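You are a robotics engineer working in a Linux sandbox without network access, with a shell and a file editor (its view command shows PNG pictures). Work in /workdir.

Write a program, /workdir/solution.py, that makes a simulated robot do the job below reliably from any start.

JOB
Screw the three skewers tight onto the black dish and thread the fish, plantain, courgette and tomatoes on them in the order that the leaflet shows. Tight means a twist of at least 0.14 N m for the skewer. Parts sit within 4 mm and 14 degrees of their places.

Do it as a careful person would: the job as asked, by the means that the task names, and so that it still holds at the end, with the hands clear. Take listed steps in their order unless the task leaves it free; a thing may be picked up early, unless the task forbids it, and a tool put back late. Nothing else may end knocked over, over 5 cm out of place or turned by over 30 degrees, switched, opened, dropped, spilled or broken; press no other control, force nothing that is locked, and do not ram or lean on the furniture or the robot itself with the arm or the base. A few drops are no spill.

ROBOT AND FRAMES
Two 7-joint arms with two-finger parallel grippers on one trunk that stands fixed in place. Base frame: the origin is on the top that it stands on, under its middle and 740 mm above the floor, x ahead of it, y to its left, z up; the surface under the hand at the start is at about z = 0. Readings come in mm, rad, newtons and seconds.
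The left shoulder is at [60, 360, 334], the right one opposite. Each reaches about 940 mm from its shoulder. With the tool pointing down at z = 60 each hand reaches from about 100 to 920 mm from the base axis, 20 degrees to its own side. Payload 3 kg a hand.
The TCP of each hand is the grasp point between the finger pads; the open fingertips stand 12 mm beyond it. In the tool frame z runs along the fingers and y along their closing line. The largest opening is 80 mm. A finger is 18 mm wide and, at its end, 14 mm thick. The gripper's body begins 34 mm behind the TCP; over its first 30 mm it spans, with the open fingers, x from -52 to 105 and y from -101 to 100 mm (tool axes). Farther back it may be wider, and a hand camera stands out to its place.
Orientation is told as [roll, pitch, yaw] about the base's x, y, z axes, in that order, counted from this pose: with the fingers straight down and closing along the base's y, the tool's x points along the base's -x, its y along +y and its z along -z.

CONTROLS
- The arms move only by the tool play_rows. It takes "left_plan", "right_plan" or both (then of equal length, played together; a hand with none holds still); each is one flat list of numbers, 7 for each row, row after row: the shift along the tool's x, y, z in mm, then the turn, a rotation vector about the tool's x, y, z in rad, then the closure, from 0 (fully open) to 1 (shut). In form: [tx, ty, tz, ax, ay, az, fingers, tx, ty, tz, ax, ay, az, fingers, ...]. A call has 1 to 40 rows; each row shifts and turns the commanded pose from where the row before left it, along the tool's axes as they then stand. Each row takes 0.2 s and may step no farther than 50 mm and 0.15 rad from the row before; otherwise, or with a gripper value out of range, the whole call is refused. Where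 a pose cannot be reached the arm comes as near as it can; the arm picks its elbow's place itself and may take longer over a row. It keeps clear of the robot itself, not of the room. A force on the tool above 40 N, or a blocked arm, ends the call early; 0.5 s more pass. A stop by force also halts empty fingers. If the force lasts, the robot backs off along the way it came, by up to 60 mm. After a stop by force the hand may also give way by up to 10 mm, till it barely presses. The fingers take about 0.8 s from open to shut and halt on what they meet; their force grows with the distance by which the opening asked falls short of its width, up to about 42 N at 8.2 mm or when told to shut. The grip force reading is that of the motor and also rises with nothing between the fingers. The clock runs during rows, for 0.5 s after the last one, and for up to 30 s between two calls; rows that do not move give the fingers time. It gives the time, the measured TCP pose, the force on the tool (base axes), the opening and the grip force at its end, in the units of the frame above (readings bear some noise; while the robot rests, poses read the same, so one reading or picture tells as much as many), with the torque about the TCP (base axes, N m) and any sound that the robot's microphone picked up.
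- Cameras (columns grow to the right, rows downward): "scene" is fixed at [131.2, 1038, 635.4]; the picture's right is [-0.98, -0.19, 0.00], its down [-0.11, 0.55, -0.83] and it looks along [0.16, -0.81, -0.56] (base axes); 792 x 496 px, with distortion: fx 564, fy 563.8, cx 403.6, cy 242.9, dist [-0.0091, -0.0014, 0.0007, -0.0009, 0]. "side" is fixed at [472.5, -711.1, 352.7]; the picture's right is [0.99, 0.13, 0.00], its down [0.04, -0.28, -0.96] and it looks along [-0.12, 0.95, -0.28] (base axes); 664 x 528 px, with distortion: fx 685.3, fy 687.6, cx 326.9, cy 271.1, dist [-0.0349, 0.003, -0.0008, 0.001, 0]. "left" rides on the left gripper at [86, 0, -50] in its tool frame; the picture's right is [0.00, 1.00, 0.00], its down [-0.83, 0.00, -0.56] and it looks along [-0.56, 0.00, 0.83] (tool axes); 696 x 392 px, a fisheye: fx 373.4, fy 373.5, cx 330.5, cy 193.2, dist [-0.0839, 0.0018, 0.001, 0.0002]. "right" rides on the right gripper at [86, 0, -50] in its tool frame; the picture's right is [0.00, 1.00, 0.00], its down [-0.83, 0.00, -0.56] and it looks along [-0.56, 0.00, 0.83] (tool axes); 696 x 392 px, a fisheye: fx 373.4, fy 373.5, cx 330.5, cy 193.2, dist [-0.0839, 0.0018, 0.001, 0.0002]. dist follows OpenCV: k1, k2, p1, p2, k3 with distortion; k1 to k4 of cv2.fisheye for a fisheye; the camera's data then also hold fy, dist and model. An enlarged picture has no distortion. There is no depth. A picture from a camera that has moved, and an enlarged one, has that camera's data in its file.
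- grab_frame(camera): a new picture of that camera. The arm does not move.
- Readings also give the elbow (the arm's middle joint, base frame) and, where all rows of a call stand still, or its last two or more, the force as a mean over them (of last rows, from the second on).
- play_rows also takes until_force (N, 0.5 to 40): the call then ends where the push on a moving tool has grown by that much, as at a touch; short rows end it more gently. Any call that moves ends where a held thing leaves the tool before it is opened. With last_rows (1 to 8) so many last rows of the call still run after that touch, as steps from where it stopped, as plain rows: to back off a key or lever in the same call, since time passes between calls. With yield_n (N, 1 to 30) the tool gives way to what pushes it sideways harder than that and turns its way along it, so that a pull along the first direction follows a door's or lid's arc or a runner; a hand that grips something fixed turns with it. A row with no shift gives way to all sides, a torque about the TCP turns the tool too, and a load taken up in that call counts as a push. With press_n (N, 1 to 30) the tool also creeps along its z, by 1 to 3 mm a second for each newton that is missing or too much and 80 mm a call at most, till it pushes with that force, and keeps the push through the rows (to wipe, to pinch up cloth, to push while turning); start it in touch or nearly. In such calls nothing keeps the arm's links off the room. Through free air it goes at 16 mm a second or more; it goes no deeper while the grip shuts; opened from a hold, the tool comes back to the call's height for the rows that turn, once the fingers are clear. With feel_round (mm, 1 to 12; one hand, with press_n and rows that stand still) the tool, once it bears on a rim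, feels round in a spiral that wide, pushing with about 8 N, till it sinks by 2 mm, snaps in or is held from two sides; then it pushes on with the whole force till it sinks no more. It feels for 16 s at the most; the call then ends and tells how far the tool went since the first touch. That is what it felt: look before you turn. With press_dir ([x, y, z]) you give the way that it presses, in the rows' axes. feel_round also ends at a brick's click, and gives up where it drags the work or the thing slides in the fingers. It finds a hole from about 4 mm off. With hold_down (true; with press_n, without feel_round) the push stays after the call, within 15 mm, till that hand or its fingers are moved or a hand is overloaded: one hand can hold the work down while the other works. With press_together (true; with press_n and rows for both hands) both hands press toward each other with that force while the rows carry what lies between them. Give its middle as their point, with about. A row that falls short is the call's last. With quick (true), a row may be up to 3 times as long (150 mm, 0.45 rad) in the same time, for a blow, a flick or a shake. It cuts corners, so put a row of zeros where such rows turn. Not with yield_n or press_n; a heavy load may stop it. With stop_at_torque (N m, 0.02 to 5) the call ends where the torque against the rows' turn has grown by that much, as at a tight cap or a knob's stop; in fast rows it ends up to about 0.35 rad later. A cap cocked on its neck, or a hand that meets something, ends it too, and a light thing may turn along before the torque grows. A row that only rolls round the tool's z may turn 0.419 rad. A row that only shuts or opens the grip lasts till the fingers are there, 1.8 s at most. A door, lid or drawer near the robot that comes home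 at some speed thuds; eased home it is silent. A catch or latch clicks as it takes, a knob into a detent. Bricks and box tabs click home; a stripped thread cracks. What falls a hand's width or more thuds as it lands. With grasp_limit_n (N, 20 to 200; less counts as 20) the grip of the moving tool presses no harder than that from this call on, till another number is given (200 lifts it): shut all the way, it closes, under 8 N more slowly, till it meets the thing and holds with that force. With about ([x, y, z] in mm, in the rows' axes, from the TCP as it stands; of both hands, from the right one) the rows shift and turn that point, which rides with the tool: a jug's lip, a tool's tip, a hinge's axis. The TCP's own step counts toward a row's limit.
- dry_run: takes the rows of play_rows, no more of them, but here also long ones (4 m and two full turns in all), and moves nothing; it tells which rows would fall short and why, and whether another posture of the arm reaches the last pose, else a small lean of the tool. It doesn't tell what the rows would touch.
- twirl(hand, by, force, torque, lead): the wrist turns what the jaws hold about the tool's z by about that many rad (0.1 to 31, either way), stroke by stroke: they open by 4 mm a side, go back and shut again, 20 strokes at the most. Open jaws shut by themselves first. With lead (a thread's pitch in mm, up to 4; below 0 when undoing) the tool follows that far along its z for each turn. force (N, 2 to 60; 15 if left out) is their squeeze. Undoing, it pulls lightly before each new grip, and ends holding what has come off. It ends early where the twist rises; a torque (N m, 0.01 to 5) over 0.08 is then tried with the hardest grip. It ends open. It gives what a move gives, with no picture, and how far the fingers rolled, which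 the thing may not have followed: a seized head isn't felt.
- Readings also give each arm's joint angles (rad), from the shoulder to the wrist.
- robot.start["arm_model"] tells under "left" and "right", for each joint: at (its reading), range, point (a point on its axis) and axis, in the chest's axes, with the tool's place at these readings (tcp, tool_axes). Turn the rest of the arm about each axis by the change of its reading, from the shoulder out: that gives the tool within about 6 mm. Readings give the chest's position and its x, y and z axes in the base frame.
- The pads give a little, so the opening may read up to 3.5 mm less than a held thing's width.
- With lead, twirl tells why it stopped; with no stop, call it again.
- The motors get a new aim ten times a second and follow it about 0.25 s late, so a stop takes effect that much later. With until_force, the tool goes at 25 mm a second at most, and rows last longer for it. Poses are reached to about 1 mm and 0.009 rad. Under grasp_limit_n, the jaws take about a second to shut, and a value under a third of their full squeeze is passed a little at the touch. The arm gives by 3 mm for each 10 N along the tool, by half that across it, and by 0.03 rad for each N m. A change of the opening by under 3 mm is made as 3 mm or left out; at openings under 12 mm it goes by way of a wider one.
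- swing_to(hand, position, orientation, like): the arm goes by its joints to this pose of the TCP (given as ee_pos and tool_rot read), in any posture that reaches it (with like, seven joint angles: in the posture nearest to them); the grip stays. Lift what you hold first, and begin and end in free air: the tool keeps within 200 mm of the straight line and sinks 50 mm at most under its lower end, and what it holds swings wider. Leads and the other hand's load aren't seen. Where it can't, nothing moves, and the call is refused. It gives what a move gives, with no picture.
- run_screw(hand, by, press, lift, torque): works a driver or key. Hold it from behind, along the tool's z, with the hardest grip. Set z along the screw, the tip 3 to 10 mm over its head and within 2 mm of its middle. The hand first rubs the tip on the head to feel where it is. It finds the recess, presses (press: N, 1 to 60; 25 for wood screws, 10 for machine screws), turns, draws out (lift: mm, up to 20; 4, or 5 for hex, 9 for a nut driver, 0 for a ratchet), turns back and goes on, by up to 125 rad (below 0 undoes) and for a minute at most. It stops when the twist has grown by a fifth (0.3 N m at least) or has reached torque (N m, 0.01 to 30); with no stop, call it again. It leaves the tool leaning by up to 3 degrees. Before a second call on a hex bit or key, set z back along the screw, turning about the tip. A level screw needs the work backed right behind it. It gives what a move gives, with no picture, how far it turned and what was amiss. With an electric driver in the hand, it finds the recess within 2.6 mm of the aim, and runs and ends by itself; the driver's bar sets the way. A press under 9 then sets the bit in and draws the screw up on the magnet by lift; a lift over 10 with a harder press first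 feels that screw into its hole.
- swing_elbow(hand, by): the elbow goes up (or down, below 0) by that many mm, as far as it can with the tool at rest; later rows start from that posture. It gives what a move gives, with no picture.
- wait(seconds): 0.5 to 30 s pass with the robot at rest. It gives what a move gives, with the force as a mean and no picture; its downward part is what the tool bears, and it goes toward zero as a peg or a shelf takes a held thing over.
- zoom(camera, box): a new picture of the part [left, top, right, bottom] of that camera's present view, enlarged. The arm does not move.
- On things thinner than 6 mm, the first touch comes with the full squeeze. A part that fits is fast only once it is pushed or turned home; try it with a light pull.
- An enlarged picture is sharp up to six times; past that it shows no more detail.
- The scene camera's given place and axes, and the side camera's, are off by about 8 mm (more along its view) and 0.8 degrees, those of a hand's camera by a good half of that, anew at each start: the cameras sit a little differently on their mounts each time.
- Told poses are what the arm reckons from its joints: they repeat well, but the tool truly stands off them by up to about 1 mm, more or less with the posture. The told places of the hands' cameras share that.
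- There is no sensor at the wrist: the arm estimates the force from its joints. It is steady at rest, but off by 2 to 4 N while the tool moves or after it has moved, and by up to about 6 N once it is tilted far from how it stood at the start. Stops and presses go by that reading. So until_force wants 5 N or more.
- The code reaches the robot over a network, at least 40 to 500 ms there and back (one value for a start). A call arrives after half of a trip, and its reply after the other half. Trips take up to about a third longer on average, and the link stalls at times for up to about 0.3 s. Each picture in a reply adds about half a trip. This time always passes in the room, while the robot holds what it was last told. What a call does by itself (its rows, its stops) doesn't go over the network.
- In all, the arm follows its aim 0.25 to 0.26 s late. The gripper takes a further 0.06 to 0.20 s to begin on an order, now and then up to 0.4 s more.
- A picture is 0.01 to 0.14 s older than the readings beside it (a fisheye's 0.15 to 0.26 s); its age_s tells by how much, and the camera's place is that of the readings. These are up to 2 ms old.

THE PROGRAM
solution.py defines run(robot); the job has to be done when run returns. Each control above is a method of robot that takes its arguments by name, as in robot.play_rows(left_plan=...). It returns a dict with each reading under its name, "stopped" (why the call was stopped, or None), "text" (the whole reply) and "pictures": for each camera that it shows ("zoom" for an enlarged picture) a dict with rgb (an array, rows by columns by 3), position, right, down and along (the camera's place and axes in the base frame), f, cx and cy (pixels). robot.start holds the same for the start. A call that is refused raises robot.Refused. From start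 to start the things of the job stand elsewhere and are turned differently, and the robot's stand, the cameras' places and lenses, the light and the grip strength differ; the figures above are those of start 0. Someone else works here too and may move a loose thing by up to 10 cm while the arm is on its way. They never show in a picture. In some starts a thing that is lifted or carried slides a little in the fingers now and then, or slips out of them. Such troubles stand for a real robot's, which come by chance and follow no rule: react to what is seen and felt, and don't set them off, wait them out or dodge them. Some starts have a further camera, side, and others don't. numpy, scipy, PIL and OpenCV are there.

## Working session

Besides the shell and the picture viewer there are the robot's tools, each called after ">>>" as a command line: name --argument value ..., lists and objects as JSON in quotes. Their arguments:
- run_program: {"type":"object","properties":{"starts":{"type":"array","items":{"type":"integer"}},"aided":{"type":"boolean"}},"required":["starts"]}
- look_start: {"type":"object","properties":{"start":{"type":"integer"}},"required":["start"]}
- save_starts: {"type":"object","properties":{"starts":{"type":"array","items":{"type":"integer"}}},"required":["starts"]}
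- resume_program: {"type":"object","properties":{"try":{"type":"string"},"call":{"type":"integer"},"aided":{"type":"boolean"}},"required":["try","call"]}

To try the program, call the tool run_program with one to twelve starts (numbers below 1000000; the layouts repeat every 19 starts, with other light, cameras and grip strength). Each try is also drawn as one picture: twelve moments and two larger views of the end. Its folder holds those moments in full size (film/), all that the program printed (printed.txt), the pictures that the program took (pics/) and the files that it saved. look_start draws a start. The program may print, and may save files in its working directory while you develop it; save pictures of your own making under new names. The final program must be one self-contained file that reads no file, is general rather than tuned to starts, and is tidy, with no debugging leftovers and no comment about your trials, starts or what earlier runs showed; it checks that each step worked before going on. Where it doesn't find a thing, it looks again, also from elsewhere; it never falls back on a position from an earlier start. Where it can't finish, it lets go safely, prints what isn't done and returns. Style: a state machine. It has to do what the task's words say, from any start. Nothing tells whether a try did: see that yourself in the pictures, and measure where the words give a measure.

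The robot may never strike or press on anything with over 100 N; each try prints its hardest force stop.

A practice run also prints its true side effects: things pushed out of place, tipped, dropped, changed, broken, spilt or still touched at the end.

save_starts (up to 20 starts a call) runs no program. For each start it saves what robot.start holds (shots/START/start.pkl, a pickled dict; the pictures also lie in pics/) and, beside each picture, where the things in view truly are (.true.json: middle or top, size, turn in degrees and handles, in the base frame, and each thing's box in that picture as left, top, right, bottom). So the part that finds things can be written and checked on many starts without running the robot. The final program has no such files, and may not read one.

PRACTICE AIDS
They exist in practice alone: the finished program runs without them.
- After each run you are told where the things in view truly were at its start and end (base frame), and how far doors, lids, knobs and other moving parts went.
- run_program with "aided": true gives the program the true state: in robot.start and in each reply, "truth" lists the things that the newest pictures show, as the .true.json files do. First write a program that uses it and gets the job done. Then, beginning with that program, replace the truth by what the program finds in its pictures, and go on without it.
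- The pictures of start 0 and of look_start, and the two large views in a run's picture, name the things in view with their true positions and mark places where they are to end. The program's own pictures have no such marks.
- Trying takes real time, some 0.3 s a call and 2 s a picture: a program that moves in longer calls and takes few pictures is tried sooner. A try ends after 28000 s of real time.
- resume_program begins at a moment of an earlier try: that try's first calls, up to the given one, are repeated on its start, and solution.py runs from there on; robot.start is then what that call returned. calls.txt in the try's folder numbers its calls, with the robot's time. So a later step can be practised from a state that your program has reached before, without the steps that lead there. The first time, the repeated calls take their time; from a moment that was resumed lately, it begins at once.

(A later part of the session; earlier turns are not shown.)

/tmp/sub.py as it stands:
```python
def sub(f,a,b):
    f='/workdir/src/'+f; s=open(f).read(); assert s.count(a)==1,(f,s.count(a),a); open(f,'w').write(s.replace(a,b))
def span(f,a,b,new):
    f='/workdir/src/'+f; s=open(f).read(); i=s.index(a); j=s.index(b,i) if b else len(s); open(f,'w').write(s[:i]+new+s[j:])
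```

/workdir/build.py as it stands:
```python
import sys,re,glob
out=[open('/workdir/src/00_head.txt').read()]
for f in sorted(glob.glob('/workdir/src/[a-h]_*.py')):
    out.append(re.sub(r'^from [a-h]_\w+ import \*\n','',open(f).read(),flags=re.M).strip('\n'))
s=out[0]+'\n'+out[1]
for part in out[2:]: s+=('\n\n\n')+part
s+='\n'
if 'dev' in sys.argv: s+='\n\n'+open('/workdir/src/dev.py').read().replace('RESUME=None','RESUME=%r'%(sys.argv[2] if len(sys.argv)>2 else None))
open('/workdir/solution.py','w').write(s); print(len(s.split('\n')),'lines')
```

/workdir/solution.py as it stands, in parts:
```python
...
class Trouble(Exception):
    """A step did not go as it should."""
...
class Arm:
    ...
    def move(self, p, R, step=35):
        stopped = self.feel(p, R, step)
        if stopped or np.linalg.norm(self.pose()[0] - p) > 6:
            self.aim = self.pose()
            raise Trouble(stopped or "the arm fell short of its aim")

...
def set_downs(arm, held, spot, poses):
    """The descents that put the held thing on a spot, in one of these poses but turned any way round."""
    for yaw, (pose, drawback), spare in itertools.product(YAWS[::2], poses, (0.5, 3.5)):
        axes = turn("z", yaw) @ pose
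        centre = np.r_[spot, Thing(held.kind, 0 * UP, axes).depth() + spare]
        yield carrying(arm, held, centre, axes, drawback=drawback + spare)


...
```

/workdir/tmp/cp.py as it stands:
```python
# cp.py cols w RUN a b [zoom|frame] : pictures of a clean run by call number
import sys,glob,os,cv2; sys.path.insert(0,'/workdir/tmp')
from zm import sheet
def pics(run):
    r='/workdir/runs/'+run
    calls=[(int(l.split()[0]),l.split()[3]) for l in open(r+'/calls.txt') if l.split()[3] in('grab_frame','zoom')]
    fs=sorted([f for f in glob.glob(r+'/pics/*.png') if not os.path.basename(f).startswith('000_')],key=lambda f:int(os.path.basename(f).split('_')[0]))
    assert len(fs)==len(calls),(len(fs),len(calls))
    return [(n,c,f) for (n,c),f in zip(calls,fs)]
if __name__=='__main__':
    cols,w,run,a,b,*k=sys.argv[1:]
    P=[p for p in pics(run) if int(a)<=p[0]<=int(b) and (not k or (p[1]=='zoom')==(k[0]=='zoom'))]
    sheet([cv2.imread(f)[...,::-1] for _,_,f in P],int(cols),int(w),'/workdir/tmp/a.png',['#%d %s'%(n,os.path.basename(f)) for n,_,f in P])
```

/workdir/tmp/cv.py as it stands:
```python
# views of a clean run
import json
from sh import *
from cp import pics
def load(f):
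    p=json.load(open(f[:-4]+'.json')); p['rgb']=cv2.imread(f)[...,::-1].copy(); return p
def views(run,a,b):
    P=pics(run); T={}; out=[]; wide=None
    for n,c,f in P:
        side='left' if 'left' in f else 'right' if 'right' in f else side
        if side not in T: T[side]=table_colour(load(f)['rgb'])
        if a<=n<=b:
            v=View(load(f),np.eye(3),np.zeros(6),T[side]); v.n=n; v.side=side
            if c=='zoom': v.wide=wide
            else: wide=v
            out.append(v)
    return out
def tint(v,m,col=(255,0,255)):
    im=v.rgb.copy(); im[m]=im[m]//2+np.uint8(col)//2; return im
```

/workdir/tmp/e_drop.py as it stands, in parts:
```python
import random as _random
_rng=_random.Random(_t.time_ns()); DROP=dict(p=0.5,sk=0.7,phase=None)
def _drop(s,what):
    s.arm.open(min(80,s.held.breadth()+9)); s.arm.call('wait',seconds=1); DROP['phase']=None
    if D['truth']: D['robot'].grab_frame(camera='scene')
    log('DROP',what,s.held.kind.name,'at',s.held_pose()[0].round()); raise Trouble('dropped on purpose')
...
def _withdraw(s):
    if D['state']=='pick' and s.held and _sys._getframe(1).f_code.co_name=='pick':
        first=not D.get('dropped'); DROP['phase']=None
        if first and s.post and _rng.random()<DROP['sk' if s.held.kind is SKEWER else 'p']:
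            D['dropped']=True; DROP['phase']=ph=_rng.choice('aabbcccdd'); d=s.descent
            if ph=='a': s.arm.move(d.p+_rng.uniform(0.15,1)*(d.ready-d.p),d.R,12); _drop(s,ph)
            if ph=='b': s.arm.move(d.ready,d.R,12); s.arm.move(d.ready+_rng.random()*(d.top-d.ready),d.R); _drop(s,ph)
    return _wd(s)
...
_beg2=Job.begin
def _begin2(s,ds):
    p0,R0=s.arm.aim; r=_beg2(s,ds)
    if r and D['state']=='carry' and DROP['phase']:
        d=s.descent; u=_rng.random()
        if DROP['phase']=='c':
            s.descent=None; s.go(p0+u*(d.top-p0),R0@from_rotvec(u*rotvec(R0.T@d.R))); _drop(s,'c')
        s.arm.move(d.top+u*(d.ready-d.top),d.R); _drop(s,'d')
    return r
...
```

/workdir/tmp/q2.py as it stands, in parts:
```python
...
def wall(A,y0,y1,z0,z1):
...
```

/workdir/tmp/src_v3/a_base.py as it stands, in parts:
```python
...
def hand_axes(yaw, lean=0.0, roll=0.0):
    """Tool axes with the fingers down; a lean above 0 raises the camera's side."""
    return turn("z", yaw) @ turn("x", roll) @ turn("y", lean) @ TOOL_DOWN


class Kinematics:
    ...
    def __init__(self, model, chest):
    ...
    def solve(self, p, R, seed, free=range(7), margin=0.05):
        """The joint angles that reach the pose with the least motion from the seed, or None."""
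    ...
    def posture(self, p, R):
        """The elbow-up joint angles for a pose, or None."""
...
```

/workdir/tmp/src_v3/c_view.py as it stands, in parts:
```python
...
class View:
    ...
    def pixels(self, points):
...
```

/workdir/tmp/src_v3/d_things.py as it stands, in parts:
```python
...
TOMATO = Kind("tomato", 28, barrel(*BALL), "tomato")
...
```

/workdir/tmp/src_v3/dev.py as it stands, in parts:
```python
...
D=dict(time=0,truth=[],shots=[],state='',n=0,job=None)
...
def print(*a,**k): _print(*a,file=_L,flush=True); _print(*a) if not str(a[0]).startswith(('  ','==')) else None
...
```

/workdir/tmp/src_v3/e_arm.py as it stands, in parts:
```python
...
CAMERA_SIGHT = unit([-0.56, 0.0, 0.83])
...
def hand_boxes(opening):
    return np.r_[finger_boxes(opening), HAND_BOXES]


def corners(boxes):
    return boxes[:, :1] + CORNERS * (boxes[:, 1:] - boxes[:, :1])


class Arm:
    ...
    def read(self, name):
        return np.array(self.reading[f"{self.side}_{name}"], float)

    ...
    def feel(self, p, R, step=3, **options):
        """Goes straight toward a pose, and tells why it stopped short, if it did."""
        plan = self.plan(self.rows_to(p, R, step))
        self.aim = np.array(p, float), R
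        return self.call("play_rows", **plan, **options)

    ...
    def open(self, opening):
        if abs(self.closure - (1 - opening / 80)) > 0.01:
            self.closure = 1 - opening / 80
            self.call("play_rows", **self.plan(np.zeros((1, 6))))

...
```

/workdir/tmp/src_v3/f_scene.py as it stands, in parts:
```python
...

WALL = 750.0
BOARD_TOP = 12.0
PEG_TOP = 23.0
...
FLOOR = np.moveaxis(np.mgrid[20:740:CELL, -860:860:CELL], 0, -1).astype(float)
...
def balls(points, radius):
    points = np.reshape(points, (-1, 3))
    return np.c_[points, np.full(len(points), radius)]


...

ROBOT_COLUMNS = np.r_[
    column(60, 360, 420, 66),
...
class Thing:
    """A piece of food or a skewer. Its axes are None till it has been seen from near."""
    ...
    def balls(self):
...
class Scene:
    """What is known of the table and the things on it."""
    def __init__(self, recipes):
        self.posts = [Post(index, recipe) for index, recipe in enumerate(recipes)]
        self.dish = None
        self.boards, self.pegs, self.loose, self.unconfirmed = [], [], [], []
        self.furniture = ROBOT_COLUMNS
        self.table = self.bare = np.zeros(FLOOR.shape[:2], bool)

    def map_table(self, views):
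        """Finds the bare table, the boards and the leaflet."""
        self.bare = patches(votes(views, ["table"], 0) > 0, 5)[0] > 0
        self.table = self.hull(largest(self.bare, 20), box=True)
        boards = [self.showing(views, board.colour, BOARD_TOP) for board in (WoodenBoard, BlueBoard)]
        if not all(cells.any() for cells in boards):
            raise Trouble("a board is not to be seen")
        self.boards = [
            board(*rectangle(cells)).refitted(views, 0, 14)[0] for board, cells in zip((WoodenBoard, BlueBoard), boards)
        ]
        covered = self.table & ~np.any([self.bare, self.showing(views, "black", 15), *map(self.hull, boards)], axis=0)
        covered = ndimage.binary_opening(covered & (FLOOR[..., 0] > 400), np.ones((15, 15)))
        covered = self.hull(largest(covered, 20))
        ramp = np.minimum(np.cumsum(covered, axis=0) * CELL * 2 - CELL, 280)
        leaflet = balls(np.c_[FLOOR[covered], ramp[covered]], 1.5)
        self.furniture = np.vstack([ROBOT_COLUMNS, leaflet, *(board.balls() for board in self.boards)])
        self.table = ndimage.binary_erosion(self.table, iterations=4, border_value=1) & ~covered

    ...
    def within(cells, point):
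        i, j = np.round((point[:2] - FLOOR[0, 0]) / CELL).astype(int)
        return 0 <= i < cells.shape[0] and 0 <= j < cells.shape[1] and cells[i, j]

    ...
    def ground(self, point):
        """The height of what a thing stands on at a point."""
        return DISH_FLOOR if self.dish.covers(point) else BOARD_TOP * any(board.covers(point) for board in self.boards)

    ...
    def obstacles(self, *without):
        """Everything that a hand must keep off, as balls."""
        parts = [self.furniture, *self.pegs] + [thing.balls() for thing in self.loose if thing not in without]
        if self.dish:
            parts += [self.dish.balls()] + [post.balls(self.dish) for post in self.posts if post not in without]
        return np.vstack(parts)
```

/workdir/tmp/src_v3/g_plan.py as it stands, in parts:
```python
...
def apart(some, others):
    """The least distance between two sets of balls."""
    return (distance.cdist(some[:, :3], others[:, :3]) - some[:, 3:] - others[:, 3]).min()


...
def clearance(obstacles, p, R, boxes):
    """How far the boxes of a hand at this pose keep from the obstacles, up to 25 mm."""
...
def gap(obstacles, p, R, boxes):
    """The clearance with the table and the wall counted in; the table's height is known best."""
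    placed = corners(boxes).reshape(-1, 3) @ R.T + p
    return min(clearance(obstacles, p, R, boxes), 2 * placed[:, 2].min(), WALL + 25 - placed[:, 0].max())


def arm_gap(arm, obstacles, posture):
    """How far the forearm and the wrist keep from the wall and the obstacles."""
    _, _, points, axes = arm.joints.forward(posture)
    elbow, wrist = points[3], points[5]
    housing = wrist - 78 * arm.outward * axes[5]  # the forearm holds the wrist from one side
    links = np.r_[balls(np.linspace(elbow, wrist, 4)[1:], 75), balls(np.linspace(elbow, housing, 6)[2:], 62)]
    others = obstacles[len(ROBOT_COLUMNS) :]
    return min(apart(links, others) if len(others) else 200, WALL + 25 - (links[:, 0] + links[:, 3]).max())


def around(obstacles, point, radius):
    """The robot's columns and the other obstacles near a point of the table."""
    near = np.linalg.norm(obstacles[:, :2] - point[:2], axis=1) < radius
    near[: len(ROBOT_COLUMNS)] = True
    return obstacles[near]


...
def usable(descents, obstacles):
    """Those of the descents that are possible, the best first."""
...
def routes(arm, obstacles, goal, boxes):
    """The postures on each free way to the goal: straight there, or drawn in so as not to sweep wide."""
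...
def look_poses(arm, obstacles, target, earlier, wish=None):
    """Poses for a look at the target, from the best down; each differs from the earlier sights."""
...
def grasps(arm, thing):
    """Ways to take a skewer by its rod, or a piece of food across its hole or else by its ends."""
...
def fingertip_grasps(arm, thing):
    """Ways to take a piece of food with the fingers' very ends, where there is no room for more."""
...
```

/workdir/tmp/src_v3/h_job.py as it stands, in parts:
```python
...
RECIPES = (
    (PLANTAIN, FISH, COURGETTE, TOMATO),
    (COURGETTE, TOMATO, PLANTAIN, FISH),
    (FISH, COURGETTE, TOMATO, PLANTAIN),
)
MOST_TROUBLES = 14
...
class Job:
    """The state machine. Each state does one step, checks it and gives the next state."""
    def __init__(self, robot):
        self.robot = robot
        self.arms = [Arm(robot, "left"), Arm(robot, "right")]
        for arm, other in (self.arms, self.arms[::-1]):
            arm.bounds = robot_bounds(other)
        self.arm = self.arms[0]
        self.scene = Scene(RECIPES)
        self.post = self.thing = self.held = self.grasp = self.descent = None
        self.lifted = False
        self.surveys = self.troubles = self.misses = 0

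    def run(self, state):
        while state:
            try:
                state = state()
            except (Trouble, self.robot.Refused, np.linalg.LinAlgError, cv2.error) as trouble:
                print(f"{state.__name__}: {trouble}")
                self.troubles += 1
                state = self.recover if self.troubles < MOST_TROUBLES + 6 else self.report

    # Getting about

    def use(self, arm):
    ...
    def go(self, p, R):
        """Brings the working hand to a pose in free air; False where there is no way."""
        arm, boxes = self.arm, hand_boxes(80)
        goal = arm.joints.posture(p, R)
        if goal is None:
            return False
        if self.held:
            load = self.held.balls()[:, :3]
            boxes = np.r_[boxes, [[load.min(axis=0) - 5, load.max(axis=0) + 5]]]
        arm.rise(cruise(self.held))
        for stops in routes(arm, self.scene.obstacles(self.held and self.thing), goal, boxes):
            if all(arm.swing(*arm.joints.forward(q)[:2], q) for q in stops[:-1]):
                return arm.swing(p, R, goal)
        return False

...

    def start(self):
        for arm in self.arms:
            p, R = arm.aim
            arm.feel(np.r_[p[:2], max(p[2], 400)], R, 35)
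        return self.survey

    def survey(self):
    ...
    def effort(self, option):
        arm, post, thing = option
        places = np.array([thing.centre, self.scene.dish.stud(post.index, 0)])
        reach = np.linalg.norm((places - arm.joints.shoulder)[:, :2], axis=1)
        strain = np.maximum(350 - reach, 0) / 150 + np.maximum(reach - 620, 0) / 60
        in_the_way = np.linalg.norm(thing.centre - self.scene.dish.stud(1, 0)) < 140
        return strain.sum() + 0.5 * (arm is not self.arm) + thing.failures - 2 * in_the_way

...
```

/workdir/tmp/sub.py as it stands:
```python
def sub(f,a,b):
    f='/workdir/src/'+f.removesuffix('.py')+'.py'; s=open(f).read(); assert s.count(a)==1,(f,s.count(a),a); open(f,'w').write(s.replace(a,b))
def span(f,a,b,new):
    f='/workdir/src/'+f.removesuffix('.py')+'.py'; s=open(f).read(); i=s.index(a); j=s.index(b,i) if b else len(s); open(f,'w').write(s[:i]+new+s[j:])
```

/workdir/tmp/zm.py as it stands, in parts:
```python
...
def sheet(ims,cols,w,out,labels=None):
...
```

View /workdir/tmp/b.png

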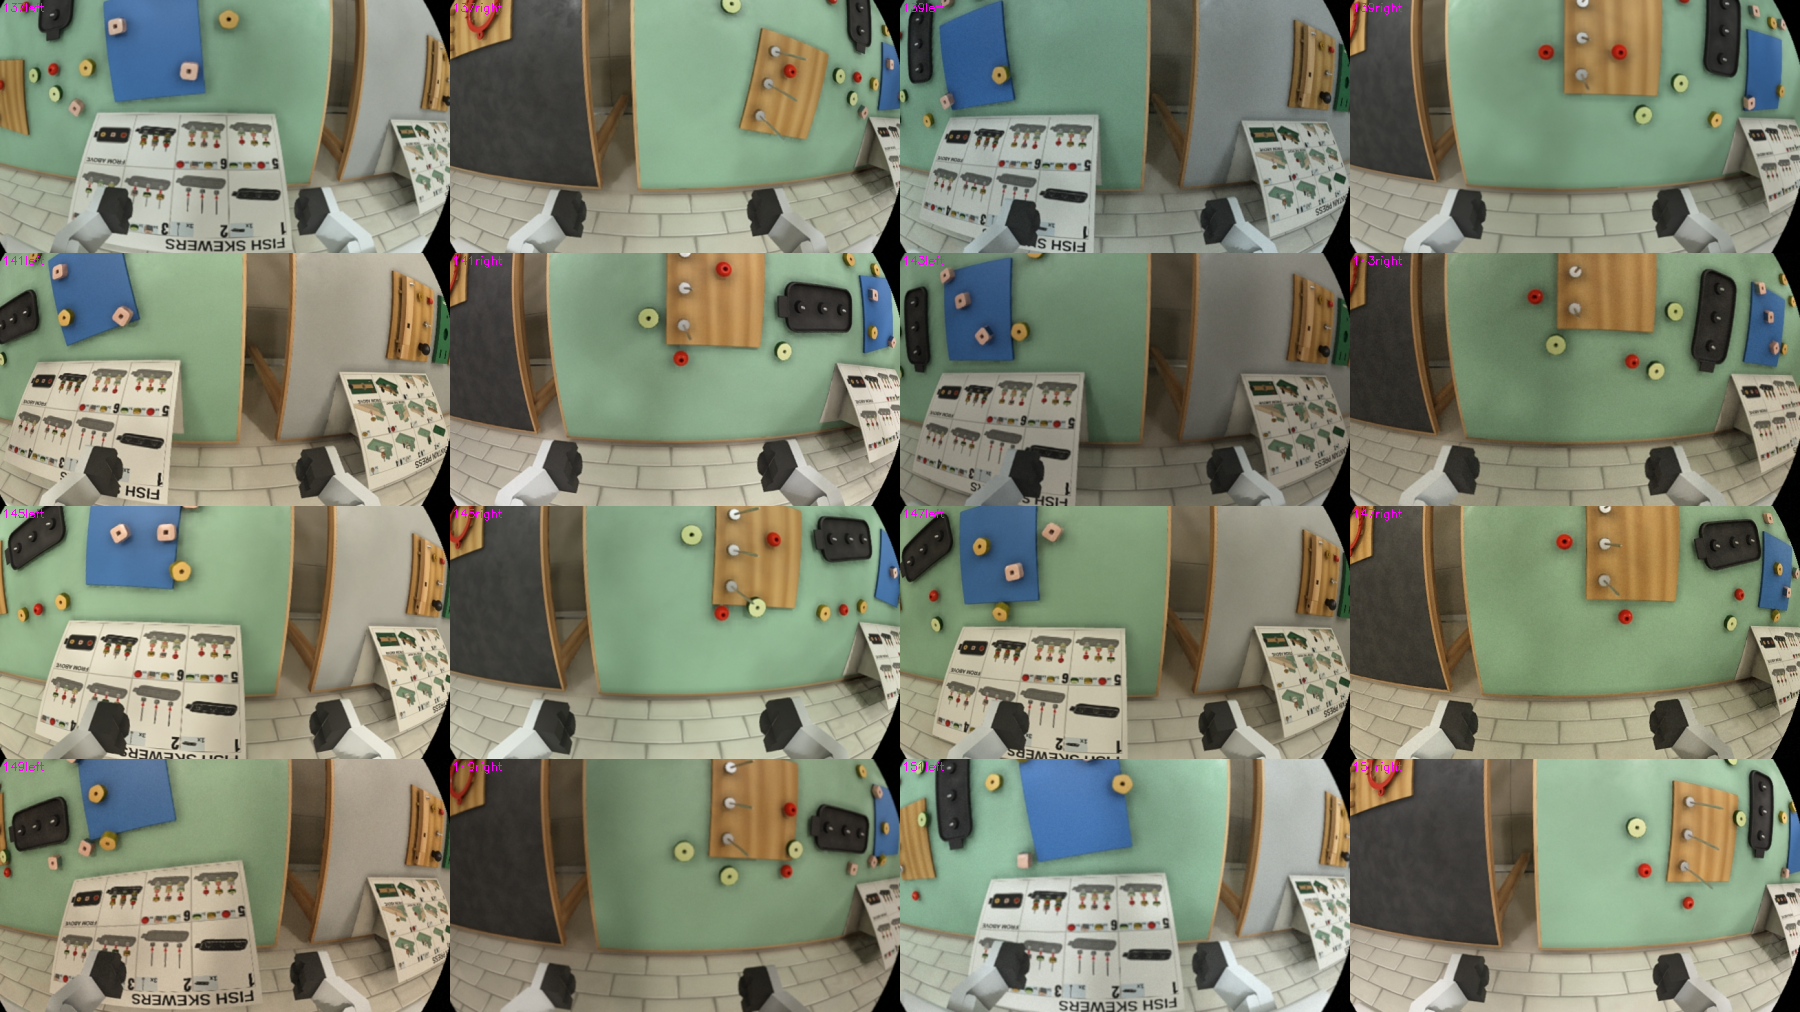

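```bash
cd /workdir/tmp; export OMP_NUM_THREADS=1; cat > ed.py <<'E'
from sub import *
sub('f_scene','''WALL = 750.0
''','')
sub('f_scene','''ROBOT_COLUMNS = np.r_[''','''def wall(cells):
    """The wall behind the table, as one huge ball that touches the far edge of these cells."""
    return balls([FLOOR[cells][:, 0].max() + 1e6, 0, 0], 1e6)


ROBOT_COLUMNS = np.r_[''')
sub('f_scene','''        self.furniture = ROBOT_COLUMNS
        self.table = self.bare = np.zeros(FLOOR.shape[:2], bool)
''','''        self.table = self.bare = np.ones(FLOOR.shape[:2], bool)
        self.furniture = np.r_[ROBOT_COLUMNS, wall(self.table)]
''')
sub('f_scene','''"""Finds the bare table, the boards and the leaflet."""''','''"""Finds the bare table, the wall, the boards and the leaflet."""''')
sub('f_scene','''[ROBOT_COLUMNS, leaflet, *(''','''[ROBOT_COLUMNS, wall(self.table), leaflet, *(''')
sub('g_plan','''    """The clearance with the table and the wall counted in; the table's height is known best."""
    placed = corners(boxes).reshape(-1, 3) @ R.T + p
    return min(clearance(obstacles, p, R, boxes), 2 * placed[:, 2].min(), WALL + 25 - placed[:, 0].max())
''','''    """The clearance with the table counted in, whose height is known best."""
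    return min(clearance(obstacles, p, R, boxes), 2 * (corners(boxes) @ R[2] + p[2]).min())
''')
sub('g_plan','''keep from the wall and the obstacles."""''','''keep from the obstacles."""''')
sub('g_plan','''    return min(apart(links, others) if len(others) else 200, WALL + 25 - (links[:, 0] + links[:, 3]).max())
''','''    return apart(links, others) if len(others) else np.inf
''')
sub('g_plan','''point[:2], axis=1) < radius
''','''point[:2], axis=1) - obstacles[:, 3] < radius
''')
sub('h_job','''        self.post = self.thing = self.held = self.grasp = self.descent = None
''','''        self.post = self.thing = self.held = self.grasp = self.descent = None
        self.goal, self.barred = np.zeros(3), []  # where the hand went last, and where it then struck something
''')
sub('h_job','''                self.troubles += 1
                state = self.recover if''','''                self.troubles += 1
                if "passed its limit" in str(trouble):
                    self.barred.append(self.goal)
                    self.troubles += MOST_TROUBLES / 2
                state = self.recover if''')
sub('h_job','''        if goal is None:
            return False
''','''        if goal is None or any(np.linalg.norm(p - place) < 80 for place in self.barred):
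            return False
        self.goal = p
''')
sub('h_job','''    def start(self):
        for arm in self.arms:
            p, R = arm.aim
            arm.feel(np.r_[p[:2], max(p[2], 400)], R, 35)
''','''    def start(self):
        """Lifts the hands and draws them back from the wall."""
        for arm in self.arms:
            p, R = arm.aim
            arm.feel(np.array([min(p[0], 520), p[1], max(p[2], 400)]), R, 35)
''')
E
python ed.py; cat up.py; cat > q3.py <<'E'
from ld import *
class Rb: Refused=Exception
seen=set()
for f in sorted(glob.glob('/workdir/shots/*/start.pkl')):
    n=int(f.split('/')[-2])%19
    if n in seen: continue
    seen.add(n); rb=Rb(); rb.start=pickle.load(open(f,'rb')); j=Job(rb); O=j.scene.obstacles(); out=[]
    for arm in j.arms:
        p,R=arm.aim; p2=np.array([min(p[0],520),p[1],max(p[2],400)]); q=arm.joints.solve(p2,R,arm.read('joint angles'))
        arm.reading={**arm.reading,arm.side+'_joint angles':q}
        goals=[arm.parking[0],(np.array([403,arm.outward*480,430.]),hand_axes(0,np.radians(42)))]
        out+=[p.round(),[[len(s) for s in routes(arm,O,arm.joints.posture(*g),hand_boxes(80))][:1] for g in goals]]
    print(n,*out)
E
python q3.py
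```

```text
def upgrade(j):
    import numpy as np
    from scipy import ndimage
    sc=j.scene
    if not hasattr(sc,'unconfirmed'):
        sc.unconfirmed=[]; sc.table=ndimage.binary_erosion(sc.table&~sc.leaflet,iterations=4,border_value=1)
    return j
_old=upgrade
def upgrade(j):
    _old(j)
    for t in j.scene.loose+[j.thing]*bool(j.thing): t.__dict__.setdefault('missed',[])
    for p in j.scene.posts: p.__dict__.setdefault('failures',0)
    j.__dict__.setdefault('lifted',False)
    return j
_old2=upgrade
def upgrade(j):
    _old2(j)
    import sys, numpy as np; j.scene.__dict__.setdefault('pegs',[])
    G=type(j).__init__.__globals__
    for a in j.arms: a.parking=[(np.multiply(p,[1,a.outward,1]),G['hand_axes'](a.outward*1.3,0.2)) for p in G['PARKING_PLACES']]
    for a,o in (j.arms,j.arms[::-1]): a.bounds=G['robot_bounds'](o)
    return j
_old3=upgrade
def upgrade(j):
    _old3(j)
    for p in j.scene.posts: p.__dict__.setdefault('crooked',[])
    return j
_old4=upgrade
def upgrade(j):
    _old4(j); j.__dict__.setdefault('grasp',None)
    return j
0 [499. 450. 337.] [[1], [1]] [564. -47. 310.] [[1], [1]]
1 [551. 142. 307.] [[1], [1]] [ 444. -288.  314.] [[1], [1]]
10 [531.  52. 340.] [[1], [1]] [ 537. -433.  347.] [[1], [1]]
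11 [566. 214. 330.] [[1], [1]] [ 556. -296.  342.] [[1], [1]]
12 [614.  76. 272.] [[1], [1]] [ 489. -327.  330.] [[1], [1]]
13 [477. 508. 345.] [[1], [1]] [553.  84. 316.] [[2], [1]]
14 [489. 207. 275.] [[1], [1]] [ 584. -349.  272.] [[1], [1]]
15 [497. 453. 276.] [[1], [1]] [540. -12. 268.] [[1], [1]]
16 [537. 183. 298.] [[1], [1]] [ 472. -297.  291.] [[1], [1]]
17 [614. -77. 237.] [[2], [1]] [ 363. -565.  242.] [[1], [1]]
18 [517. 428. 286.] [[1], [1]] [ 642. -101.  241.] [[1], [1]]
2 [484. -35. 324.] [[1], [1]] [ 372. -449.  247.] [[1], [1]]
3 [485.  15. 260.] [[1], [1]] [ 499. -398.  300.] [[1], [1]]
4 [526. 194. 332.] [[1], [1]] [ 530. -259.  346.] [[1], [1]]
5 [592.  98. 314.] [[1], [1]] [ 492. -428.  280.] [[1], [1]]
6 [485.   8. 274.] [[1], [1]] [ 360. -432.  344.] [[1], [1]]
7 [554. -80. 285.] [[2], [1]] [ 446. -485.  272.] [[1], [1]]
8 [484. -37. 300.] [[1], [1]] [ 494. -456.  266.] [[1], [1]]
9 [666. 146. 325.] [[1], [1]] [ 489. -267.  270.] [[1], [1]]
```

```bash
cd /workdir/tmp; export OMP_NUM_THREADS=1; cat >> up.py <<'E'
_old5=upgrade
def upgrade(j):
    _old5(j)
    import numpy as np
    G=type(j).__init__.__globals__; sc=j.scene
    if not hasattr(j,'barred'):
        j.goal,j.barred=np.zeros(3),[]
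        sc.furniture=np.r_[sc.furniture,G['balls']([728+1e6,0,0],1e6)]
    return j
E
cat > q2.py <<'E'
from cv import *
import os
ims=[];lab=[]
for r,a,b in [('072_start170',920,1030),('069_start152',1,32),('069_start150',1,32),('069_start149',1,32)]:
    A=[v for v in views(r,a,b) if not v.wide and v.eye[2]>420]
    S=Scene(RECIPES); S.map_table(A); L=S.furniture[S.furniture[:,3]==1.5]; L=L[(L[:,0]>400)&(L[:,2]>20)]; y0,y1=np.percentile(L[:,1],[15,75]); 
    A=[v for v in A if v.axes[0,2]>0.3]
    G=[cv2.GaussianBlur(v.rgb.mean(axis=2).astype(np.float32),(0,0),1.2) for v in A]; G=[g-cv2.GaussianBlur(g,(0,0),8) for g in G]
    Y,T=np.meshgrid(np.arange(y0,y1,3.),np.arange(10,200,3.)); best=[]
    x0=L[:,0].min()-12
    for X in np.arange(x0-16,x0+30,4):
      for deg in range(40,76,3):
        P=np.stack([X+T*np.cos(np.radians(deg)),Y,T*np.sin(np.radians(deg))],-1); I=[];M=[]
        for v,g in zip(A,G):
            u=np.float32(v.pixels(P)).reshape(*Y.shape,2); I.append(cv2.remap(g,u,None,1)); M.append((u[...,0]>30)&(u[...,0]<660)&(u[...,1]>3)&(u[...,1]<385))
        s=sum(np.corrcoef(I[i][M[i]&M[j]],I[j][M[i]&M[j]])[0,1] for i in range(len(A)) for j in range(i) if (M[i]&M[j]).sum()>1500 and np.linalg.norm(A[i].eye-A[j].eye)>100)
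        best.append((round(float(s),2),int(X),deg))
    best.sort(reverse=True); print(r,x0,best[:3],flush=True)
    _,X,deg=best[0]; Y,T=np.meshgrid(np.arange(L[:,1].max()+60,L[:,1].min()-60,-1.),np.arange(400,-20,-1.))
    P=np.stack([X+T*np.cos(np.radians(deg)),Y,T*np.sin(np.radians(deg))],-1)
    v=min(A,key=lambda v:abs(v.eye[1]-Y.mean())); im=cv2.remap(v.rgb,np.float32(v.pixels(P)).reshape(*Y.shape,2),None,1)
    for z in (200,240,280): im[int(400-z/np.sin(np.radians(deg)))]=(255,0,255)
    ims.append(im); lab.append(r)
sheet(ims,4,450,'/workdir/tmp/b.png',lab)
E
python q2.py
```

```text
072_start170 536.0 [(30.66, 536, 61), (30.44, 532, 61), (30.43, 528, 58)]
069_start152 516.0 [(1.69, 504, 58), (1.68, 508, 61), (1.65, 512, 61)]
069_start150 444.0 [(3.29, 428, 43), (2.94, 432, 43), (2.86, 428, 40)]
069_start149 516.0 [(0.47, 500, 73), (0.42, 504, 73), (0.41, 536, 73)]
```

View /workdir/tmp/b.png

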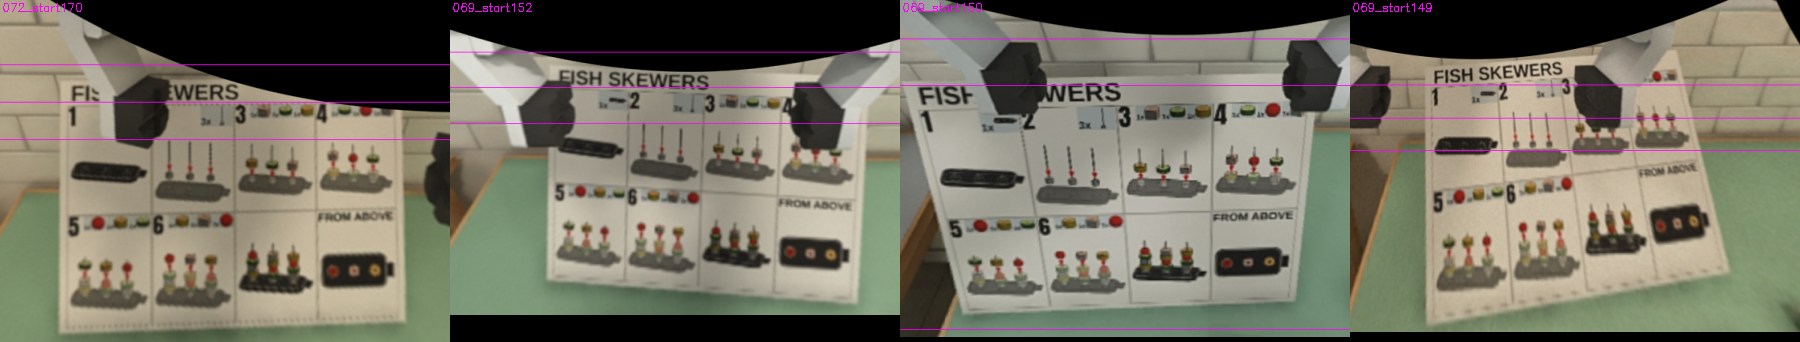

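```bash
cd /workdir; cat > tmp/e_170.py <<'E'

_init=Job.__init__
def _i(s,robot):
    robot.start={**pickle.load(open('/workdir/shots/18/start.pkl','rb')),**robot.start}
    _init(s,robot)
    for p,n in zip(s.scene.posts,(3,4,4)): p.has_skewer=p.screwed=p.tight=True; p.threaded=n
Job.__init__=_i
E
python build.py dev; cat tmp/e_170.py >> solution.py
```

```text
2224 lines
```

>>> resume_program --try "072_start170" --call 917

```text
start 170: the program ran to its end; ended at 1917 s after 323 calls; force stops 1, the hardest at 131 N; side effects: none; picture: runs/073_start170/film.png
truly, at the start (base frame, mm): skewer dish middle [325.0, 82.0, 15.0], turned 2.0 degrees; plantain slice middle [251.0, 294.0, 18.0], turned -81.0 degrees; fish chunk middle [194.0, 347.0, 13.0], turned -104.0 degrees; courgette slice middle [193.0, -63.0, 9.0], turned -37.0 degrees; cherry tomato middle [198.0, -207.0, 14.0], turned 11.0 degrees; courgette slice middle [354.0, -37.0, 21.0], turned 127.0 degrees; cherry tomato middle [592.0, -169.0, 14.0], turned -63.0 degrees; plantain slice middle [306.0, 218.0, 11.0], turned 145.0 degrees; fish chunk middle [268.0, 437.0, 25.0], turned 110.0 degrees; fish chunk middle [493.0, 287.0, 17.0], turned -3.0 degrees; courgette slice middle [413.0, -333.0, 9.0], turned 1.0 degrees; cherry tomato middle [508.0, -306.0, 14.0], turned 58.0 degrees; plantain slice middle [336.0, 501.0, 23.0], turned 102.0 degrees; skewer middle [341.0, -212.0, 85.0], turned -89.0 degrees; skewer middle [416.0, -210.0, 85.0], turned -89.0 degrees; skewer middle [491.0, -209.0, 85.0], turned -89.0 degrees
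truly, at the end (base frame, mm): skewer dish middle [326.0, 82.0, 15.0], turned 0.0 degrees; plantain slice middle [389.0, 82.0, 117.0], turned -73.0 degrees; fish chunk middle [314.0, 82.0, 115.0], turned -2.0 degrees; courgette slice middle [389.0, 83.0, 70.0], turned 1.0 degrees; cherry tomato middle [315.0, 82.0, 67.0], turned -33.0 degrees; courgette slice middle [239.0, 82.0, 91.0], turned 152.0 degrees; cherry tomato middle [239.0, 81.0, 113.0], turned 19.0 degrees; plantain slice middle [239.0, 81.0, 47.0], turned 71.0 degrees; fish chunk middle [388.0, 82.0, 49.0], turned -2.0 degrees; fish chunk middle [239.0, 81.0, 70.0], turned -177.0 degrees; courgette slice middle [314.0, 82.0, 45.0], turned 64.0 degrees; cherry tomato middle [389.0, 83.0, 92.0], turned 106.0 degrees; plantain slice middle [314.0, 82.0, 92.0], turned 70.0 degrees; skewer middle [389.0, 82.0, 91.0], turned -75.0 degrees; skewer middle [239.0, 81.0, 91.0], turned -61.0 degrees; skewer middle [314.0, 82.0, 91.0], turned -61.0 degrees
survey: the views of the dish do not agree
survey: the views of the dish do not agree
survey: the views of the dish do not agree
survey: the views of the dish do not agree
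pick: stopped in row 1 (right hand): the held thing left the tool; the commanded pose is now the measured one
```

```bash
cd /workdir/runs/073_start170; grep -n -i "limit at\|stopped\|leant" log.txt | cut -c1-250; head -8 log.txt | cut -c1-250; sed -n '915,922p' calls.txt; grep -v "^   dish\|^   \[" log.txt | tail -52 | cut -c1-200
```

```text
35:   #271 play_rows {} [652.3, -284.8, 32.1] F [-0.5, -0.1, -0.8] Tz -0.39 op 32.0 2.1 stopped in row 1 (right hand): the held thing left the tool; the commanded pose is now the measured one 
36:pick: stopped in row 1 (right hand): the held thing left the tool; the commanded pose is now the measured one
== #0 t=0 cpu=1 start left 
== #2 t=1472 cpu=1 survey left 
   dish [309.1   88.65   0.  ] d [-1.9   2.65  0.  ] q 0.18
   dish [329.34  88.45   3.16] d [0.34 2.45 0.02] q 0.14
survey: the views of the dish do not agree
== #46 t=1528 cpu=3 recover right 
== #47 t=1530 cpu=3 survey right 
   POSTURE [-0.82 -0.01  0.34  1.82 -0.13  2.06 -0.2 ] [-0.48 -0.01  0.    1.82 -0.13  2.06 -0.19]
915 1464.1 s grab_frame
916 1464.2 s zoom
917 1469.7 s swing_to
918 1470.9 s play_rows
919 1471.7 s play_rows
920 1472.5 s swing_to
921 1475.0 s swing_to
922 1476.1 s wait
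== #90 t=1585 cpu=5 recover left 
== #91 t=1587 cpu=5 survey left 
   POSTURE [-0.79 -0.01  0.32  1.82 -0.13  2.06 -0.2 ] [-0.48 -0.01  0.    1.82 -0.13  2.06 -0.19]
survey: the views of the dish do not agree
== #134 t=1645 cpu=7 recover right 
== #135 t=1647 cpu=7 survey right 
   calibrated left [-1.9  -3.27  0.31] [ 0.51 -0.49  0.3 ] swell -0.58 [313.42  82.16   0.01] []
survey: the views of the dish do not agree
== #199 t=1737 cpu=10 recover right 
== #200 t=1738 cpu=10 survey right 
   POSTURE [-0.73 -0.01  0.25  1.82 -0.13  2.06 -0.2 ] [-0.48 -0.01  0.    1.82 -0.13  2.06 -0.19]
   calibrated right [2.4  1.35 1.93] [-0.13  0.03  0.62] swell -0.84 [313.8   82.08   0.  ] []
== #245 t=1801 cpu=13 choose right 
== #245 t=1801 cpu=13 locate right ('tomato', array([ 651., -286.,   18.]), 0)
   fit 2 [ 651.9 -284.8   17. ] tilt 61 yaw 89 q 0.90 || 
== #253 t=1810 cpu=14 pick right ('tomato', array([ 652., -285.,   17.]), 0)
   descent right [ 652. -285.   23.] yaw -3 lean 0 roll 0 (array([0., 0., 6.]), array([ 0.  ,  0.87, -0.49]))
   pick tomato [ 652.2 -284.8   17. ] d [0.3 0.  0. ] tilt 61 yaw 89 q 0.61 || 
   #261 play_rows {'until_force': 8} [651.6, -285.1, 23.1] F [-0.7, -1.2, -0.5] Tz -0.02 op 48.0 0.1  
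   eased 9 34.6 31.83 32.0 1.9
   #271 play_rows {} [652.3, -284.8, 32.1] F [-0.5, -0.1, -0.8] Tz -0.39 op 32.0 2.1 stopped in row 1 (right hand): the held thing left the tool; the commanded pose is now the measured one 
pick: stopped in row 1 (right hand): the held thing left the tool; the commanded pose is now the measured one
== #271 t=1844 cpu=22 recover right ('tomato', array([ 652., -285.,   17.]), 0)
== #274 t=1848 cpu=22 carry right ('tomato', array([ 652., -285.,   17.]), 0)
   no descent
== #274 t=1848 cpu=22 set_down right ('tomato', array([ 652., -285.,   17.]), 0)
   no descent
   descent right [531.  40.  23.] yaw 27 lean -0 roll 0 (array([-0.6,  0. ,  6. ]), array([ 0.  ,  0.87, -0.49]))
   #278 play_rows {'until_force': 6} [532.0, 39.9, 21.0] F [1.0, -0.1, 1.6] Tz -0.12 op 32.0 1.9  
== #281 t=1861 cpu=22 choose right ('tomato', array([533.,  40.,  15.]), 0)
== #281 t=1861 cpu=22 locate right ('tomato', array([533.,  40.,  15.]), 0)
   fit 2 [532.3  41.5  16. ] tilt 66 yaw 107 q 0.88 || 
== #290 t=1870 cpu=22 pick right ('tomato', array([532.,  41.,  16.]), 0)
   descent right [533.  42.  22.] yaw -57 lean -11 roll -9 (array([1.2, 0. , 5.9]), array([ 0.82, -0.  , -0.57]))
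   pick tomato [532.8  40.4  16. ] d [ 0.4 -1.   0. ] tilt 66 yaw 107 q 0.78 || 
   #297 play_rows {'until_force': 8} [533.5, 40.5, 21.8] F [-0.5, 0.2, -0.9] Tz -0.06 op 47.0 0.0  
   eased 2 33.1 32.73 31.8 4.8
== #301 t=1887 cpu=23 carry right ('tomato', array([533.,  41.,  16.]), 0)
   descent right [236.  78. 134.] yaw -135 lean 55 roll -0 (array([1.9, 0. , 5.8]), array([ 0.82, -0.  , -0.57]))
== #303 t=1892 cpu=23 align right ('tomato', array([533.,  41.,  16.]), 0)
== #309 t=1896 cpu=23 thread right ('tomato', array([533.,  41.,  16.]), 0)
   slide -0.7 grip 31.6 4.5 
   #313 play_rows {'until_force': 6} [235.8, 77.7, 167.2] F [0.1, -0.6, 2.4] Tz 0.04 op 31.6 4.0  
   depth 11.6 off [-0.8 -0.2] 
   slide -0.9 grip 31.6 4.4 
   #316 play_rows {'until_force': 6} [236.2, 77.7, 133.8] F [0.7, 0.0, 2.5] Tz -0.01 op 31.2 3.1  
   depth 45.0 off [-0.4 -0.2] 
== #319 t=1910 cpu=23 inspect right ('tomato', array([533.,  41.,  16.]), 0)
   inspect tomato [239.   80.8 115.4] d [-1.7 -1.2  1.9] tilt 0 yaw 0 q 0.98 || 
== #322 t=1911 cpu=24 choose right ('tomato', array([533.,  41.,  16.]), 0)
== #322 t=1911 cpu=24 finish right 
== #323 t=1918 cpu=24 report right 
```

```bash
cd /workdir/runs; for r in 072_start170 073_start170; do awk '{c[NR]=$4; n[NR]=$1} END{for(i=2;i<NR;i++) if(c[i]=="wait" && c[i-1]=="swing_to" && c[i+1]!="grab_frame") printf "%s ", n[i-1]; print ""}' $r/calls.txt; done
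```

```text
755 918 947 975 1003 1031 1059 1087 1115 1143 1171 1199 
755 
```

```bash
cd /workdir/tmp; export OMP_NUM_THREADS=1; cat > lm.py <<'E'
# lm.py RUN : where on the table can the chosen arm look twice and some arm grasp a tomato
from ld import *
import os
r=sys.argv[1]; f=sorted(glob.glob('/workdir/runs/%s/st_*_choose.pkl'%r))[-2]; j=state(r,int(os.path.basename(f)[3:7]),'choose'); sc=j.scene; sc.loose=[]
def looks(arm,c):
    p,R=arm.parking[0]; arm.aim=p,R; arm.reading={**arm.reading,arm.side+'_joint angles':arm.joints.posture(p,R)}; O=sc.obstacles(); E=[]
    for k in range(3):
        for p,R in look_poses(arm,around(O,c,250),c,E):
            q=arm.joints.posture(p,R)
            if q is not None and any(routes(arm,O,q,hand_boxes(80))):
                E.append(R@CAMERA_SIGHT); arm.aim=p,R; arm.reading[arm.side+'_joint angles']=q; break
        else: break
    return len(E)
for x in (705,680,640,580,500,400,300,220,160,110,60,30):
    row=''
    for y in range(840,-841,-60):
        c=np.array([x,y,14.]); c[2]+=sc.ground(c)
        if not sc.within(sc.table,c) or (np.linalg.norm(ROBOT_COLUMNS[:,:3]-c,axis=1)<ROBOT_COLUMNS[:,3]+17).any(): row+='  .'; continue
        t=Thing(TOMATO,c,np.eye(3)); j.post=sc.posts[1]; j.arm=j.arms[0]
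        arm=min(j.arms,key=lambda a:j.effort((a,j.post,t))); n=looks(arm,c)
        m=looks([a for a in j.arms if a is not arm][0],c) if n<2 else 0
        g=any(any(usable(grasps(a,t),sc.obstacles())) for a in j.arms); f=g or any(any(usable(fingertip_grasps(a,t),sc.obstacles())) for a in j.arms)
        row+=' '+(arm.side[0] if n>1 else 'O' if m>1 else 'X')+('+' if g else 'f' if f else '-')
    print('%3d'%x,row,flush=True)
E
(timeout 560 python lm.py 071_start159 > o1.txt 2>&1 &); timeout 560 python lm.py 070_start153; sleep 20; cat o1.txt
```

```text
705   .  .  .  . l-  .  .  .  .  .  .  . l- l- l- r- r- r- r- r- r- r- r- r- r-  .  .  .  .
680   .  .  .  . l-  .  .  .  .  .  .  . l- l+ l+ r+ r+ r+ r+ r+ r+ r+ r+ r+ r+  .  .  .  .
640   .  .  .  . l+  .  .  .  .  .  .  . l- l+ l+ r+ r+ r+ r+ r+ r+ r+ r+ r+ r+  .  .  .  .
580   .  .  .  . l+  .  .  .  .  .  .  . lf l+ l+ r+ r+ r+ r+ r+ r+ r+ r+ r+ r+  .  .  .  .
500   .  .  .  . l+ l+ l+ l+ l+ l+ l+ l+ l+ l+ l+ l+ r+ r+ r+ r+ r+ r+ r+ r+ r+  .  .  .  .
400   .  .  .  . l+ l+ l+ l+ l+ l+ l+ l+ l+ l+ l+ l+ l+ l+ r+ r+ r+ r+ r+ r+ r+  .  .  .  .
300   .  .  .  . l+ l+ l+ l+ l+ l+ l+ lf l+ l+ l- lf l+ l+ l+ r+ r+ r+ r+ r+ r+  .  .  .  .
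220   .  .  .  . l+ l+ l+ l+ l+ l+ r+ r+ l+ lf l- lf l+ l+ l+ l+ r+ r+ r+ r+ r+  .  .  .  .
160   .  .  .  . l+ l+ l+ l+ l- rf r+ r+ r+ lf l- l+ l+ l+ l+ lf l- r+ r+ r+ r+  .  .  .  .
110   .  .  .  . l+ l+ l+  .  .  . r+ r+ r+ l+ l- l+ l+ l+ l+  .  .  . r+ r+ r+  .  .  .  .
 60   .  .  .  . l+ l+ l+  .  .  . rf r+ r+ lf  . lf l+ l+ l+  .  .  . r+ r+ r+  .  .  .  .
 30   .  .  .  . l+ l+ l+  .  .  . r+ r+ r+  .  .  . l+ l+ l+  .  .  . r+ r+ r+  .  .  .  .
705   .  .  .  .  .  .  . l- l-  .  .  .  .  .  .  . r- r- r- r- r- r- r- r- r- r- r- r-  .
680   .  .  .  .  .  .  . l+ l-  .  .  .  .  .  .  . r- rf r+ r+ r+ r+ r+ r+ r+ r+ r+ r+  .
640   .  .  .  .  .  .  . l+ l+  .  .  .  .  .  .  . rf r+ r+ r+ r+ r+ r+ r+ r+ r+ r+ r+  .
580   .  .  .  .  .  .  . l+ l+  .  .  .  .  .  .  . rf r+ r+ r+ r+ r+ r+ r+ r+ r+ r+ r+  .
500   .  .  .  .  .  .  . l+ l+ l+ l+ l+ l+ l+ l+ l+ l+ r+ r+ r+ r+ r+ r+ r+ r+ r+ r+ r+  .
400   .  .  .  .  .  .  . l+ l+ l+ l+ l+ l+ lf l+ l+ l+ l+ r+ r+ r+ r+ r+ r+ r+ r+ r+ r+  .
300   .  .  .  .  .  .  . l+ l+ l+ l+ lf l+ l+ l+ l+ l- l- l- l- rf r+ r+ r+ r+ r+ r+ r+  .
220   .  .  .  .  .  .  . l+ l+ l+ r+ l+ l+ l+ l+ l+ l+ l+ l- l- lf r+ r+ r+ r+ r+ r+ r+  .
160   .  .  .  .  .  .  . l+ l- l+ r+ r+ l+ l+ lf l+ l+ l+ l+ l- l- rf r+ r+ r+ r+ r+ r+  .
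110   .  .  .  .  .  .  .  .  .  . r+ r+ l+ l+ lf l+ l+ l+ l+  .  .  . r+ r+ r+ r+ r+ r+  .
 60   .  .  .  .  .  .  .  .  .  . r+ r+ l+ l+  . lf l+ l+ l+  .  .  . r+ r+ r+ r+ r+ r+  .
 30   .  .  .  .  .  .  .  .  .  . r+ r+ l+  .  .  . l+ l+ l+  .  .  . r+ r+ r+ r+ r+ r+  .
```

```bash
cd /workdir; python build.py; cp solution.py tmp/clean_v4.py; rm -rf tmp/src_v4; cp -r src tmp/src_v4; python - <<'E'
s=open('/workdir/tmp/e_drop.py').read()
s=s.replace("_rng.choice('aabbcccdd')","_rng.choice(PHASES)").replace("DROP=dict(p=0.5,sk=0.7,phase=None)","DROP=dict(p=0.5,sk=0.6,phase=None); PHASES='eeeeeeabcd'")
s=s.replace("    if r and D['state']=='carry' and DROP['phase']:\n","""    if D['state']=='carry' and DROP['phase']=='e':
        DROP['phase']=None; s.descent=None; sc=s.scene; O=sc.obstacles(s.thing)
        inner=ndimage.binary_erosion(sc.bare&sc.table,iterations=6); zone=inner&~ndimage.binary_erosion(ndimage.binary_fill_holes(inner),iterations=22)
        for _ in range(14):
            P=FLOOR[zone&((FLOOR[...,0]>520) if _rng.random()<0.5 else (abs(FLOOR[...,1])<470))]; spot=P[_rng.randrange(len(P))]
            if _beg2(s,itertools.islice(usable(set_downs(s.arm,s.held,spot,[(s.thing.axes,0)]),O),2)):
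                d=s.descent; s.arm.move(d.p+_rng.uniform(0.2,0.8)*(d.ready-d.p),d.R); _drop(s,'e')
        raise Trouble('dropped on purpose: no spot')
    if r and D['state']=='carry' and DROP['phase']:
""")
open('/workdir/tmp/e_far.py','w').write(s)
E
python build.py dev; cat tmp/e_far.py >> solution.py; python -m py_compile solution.py
```

```text
2092 lines
2224 lines
```

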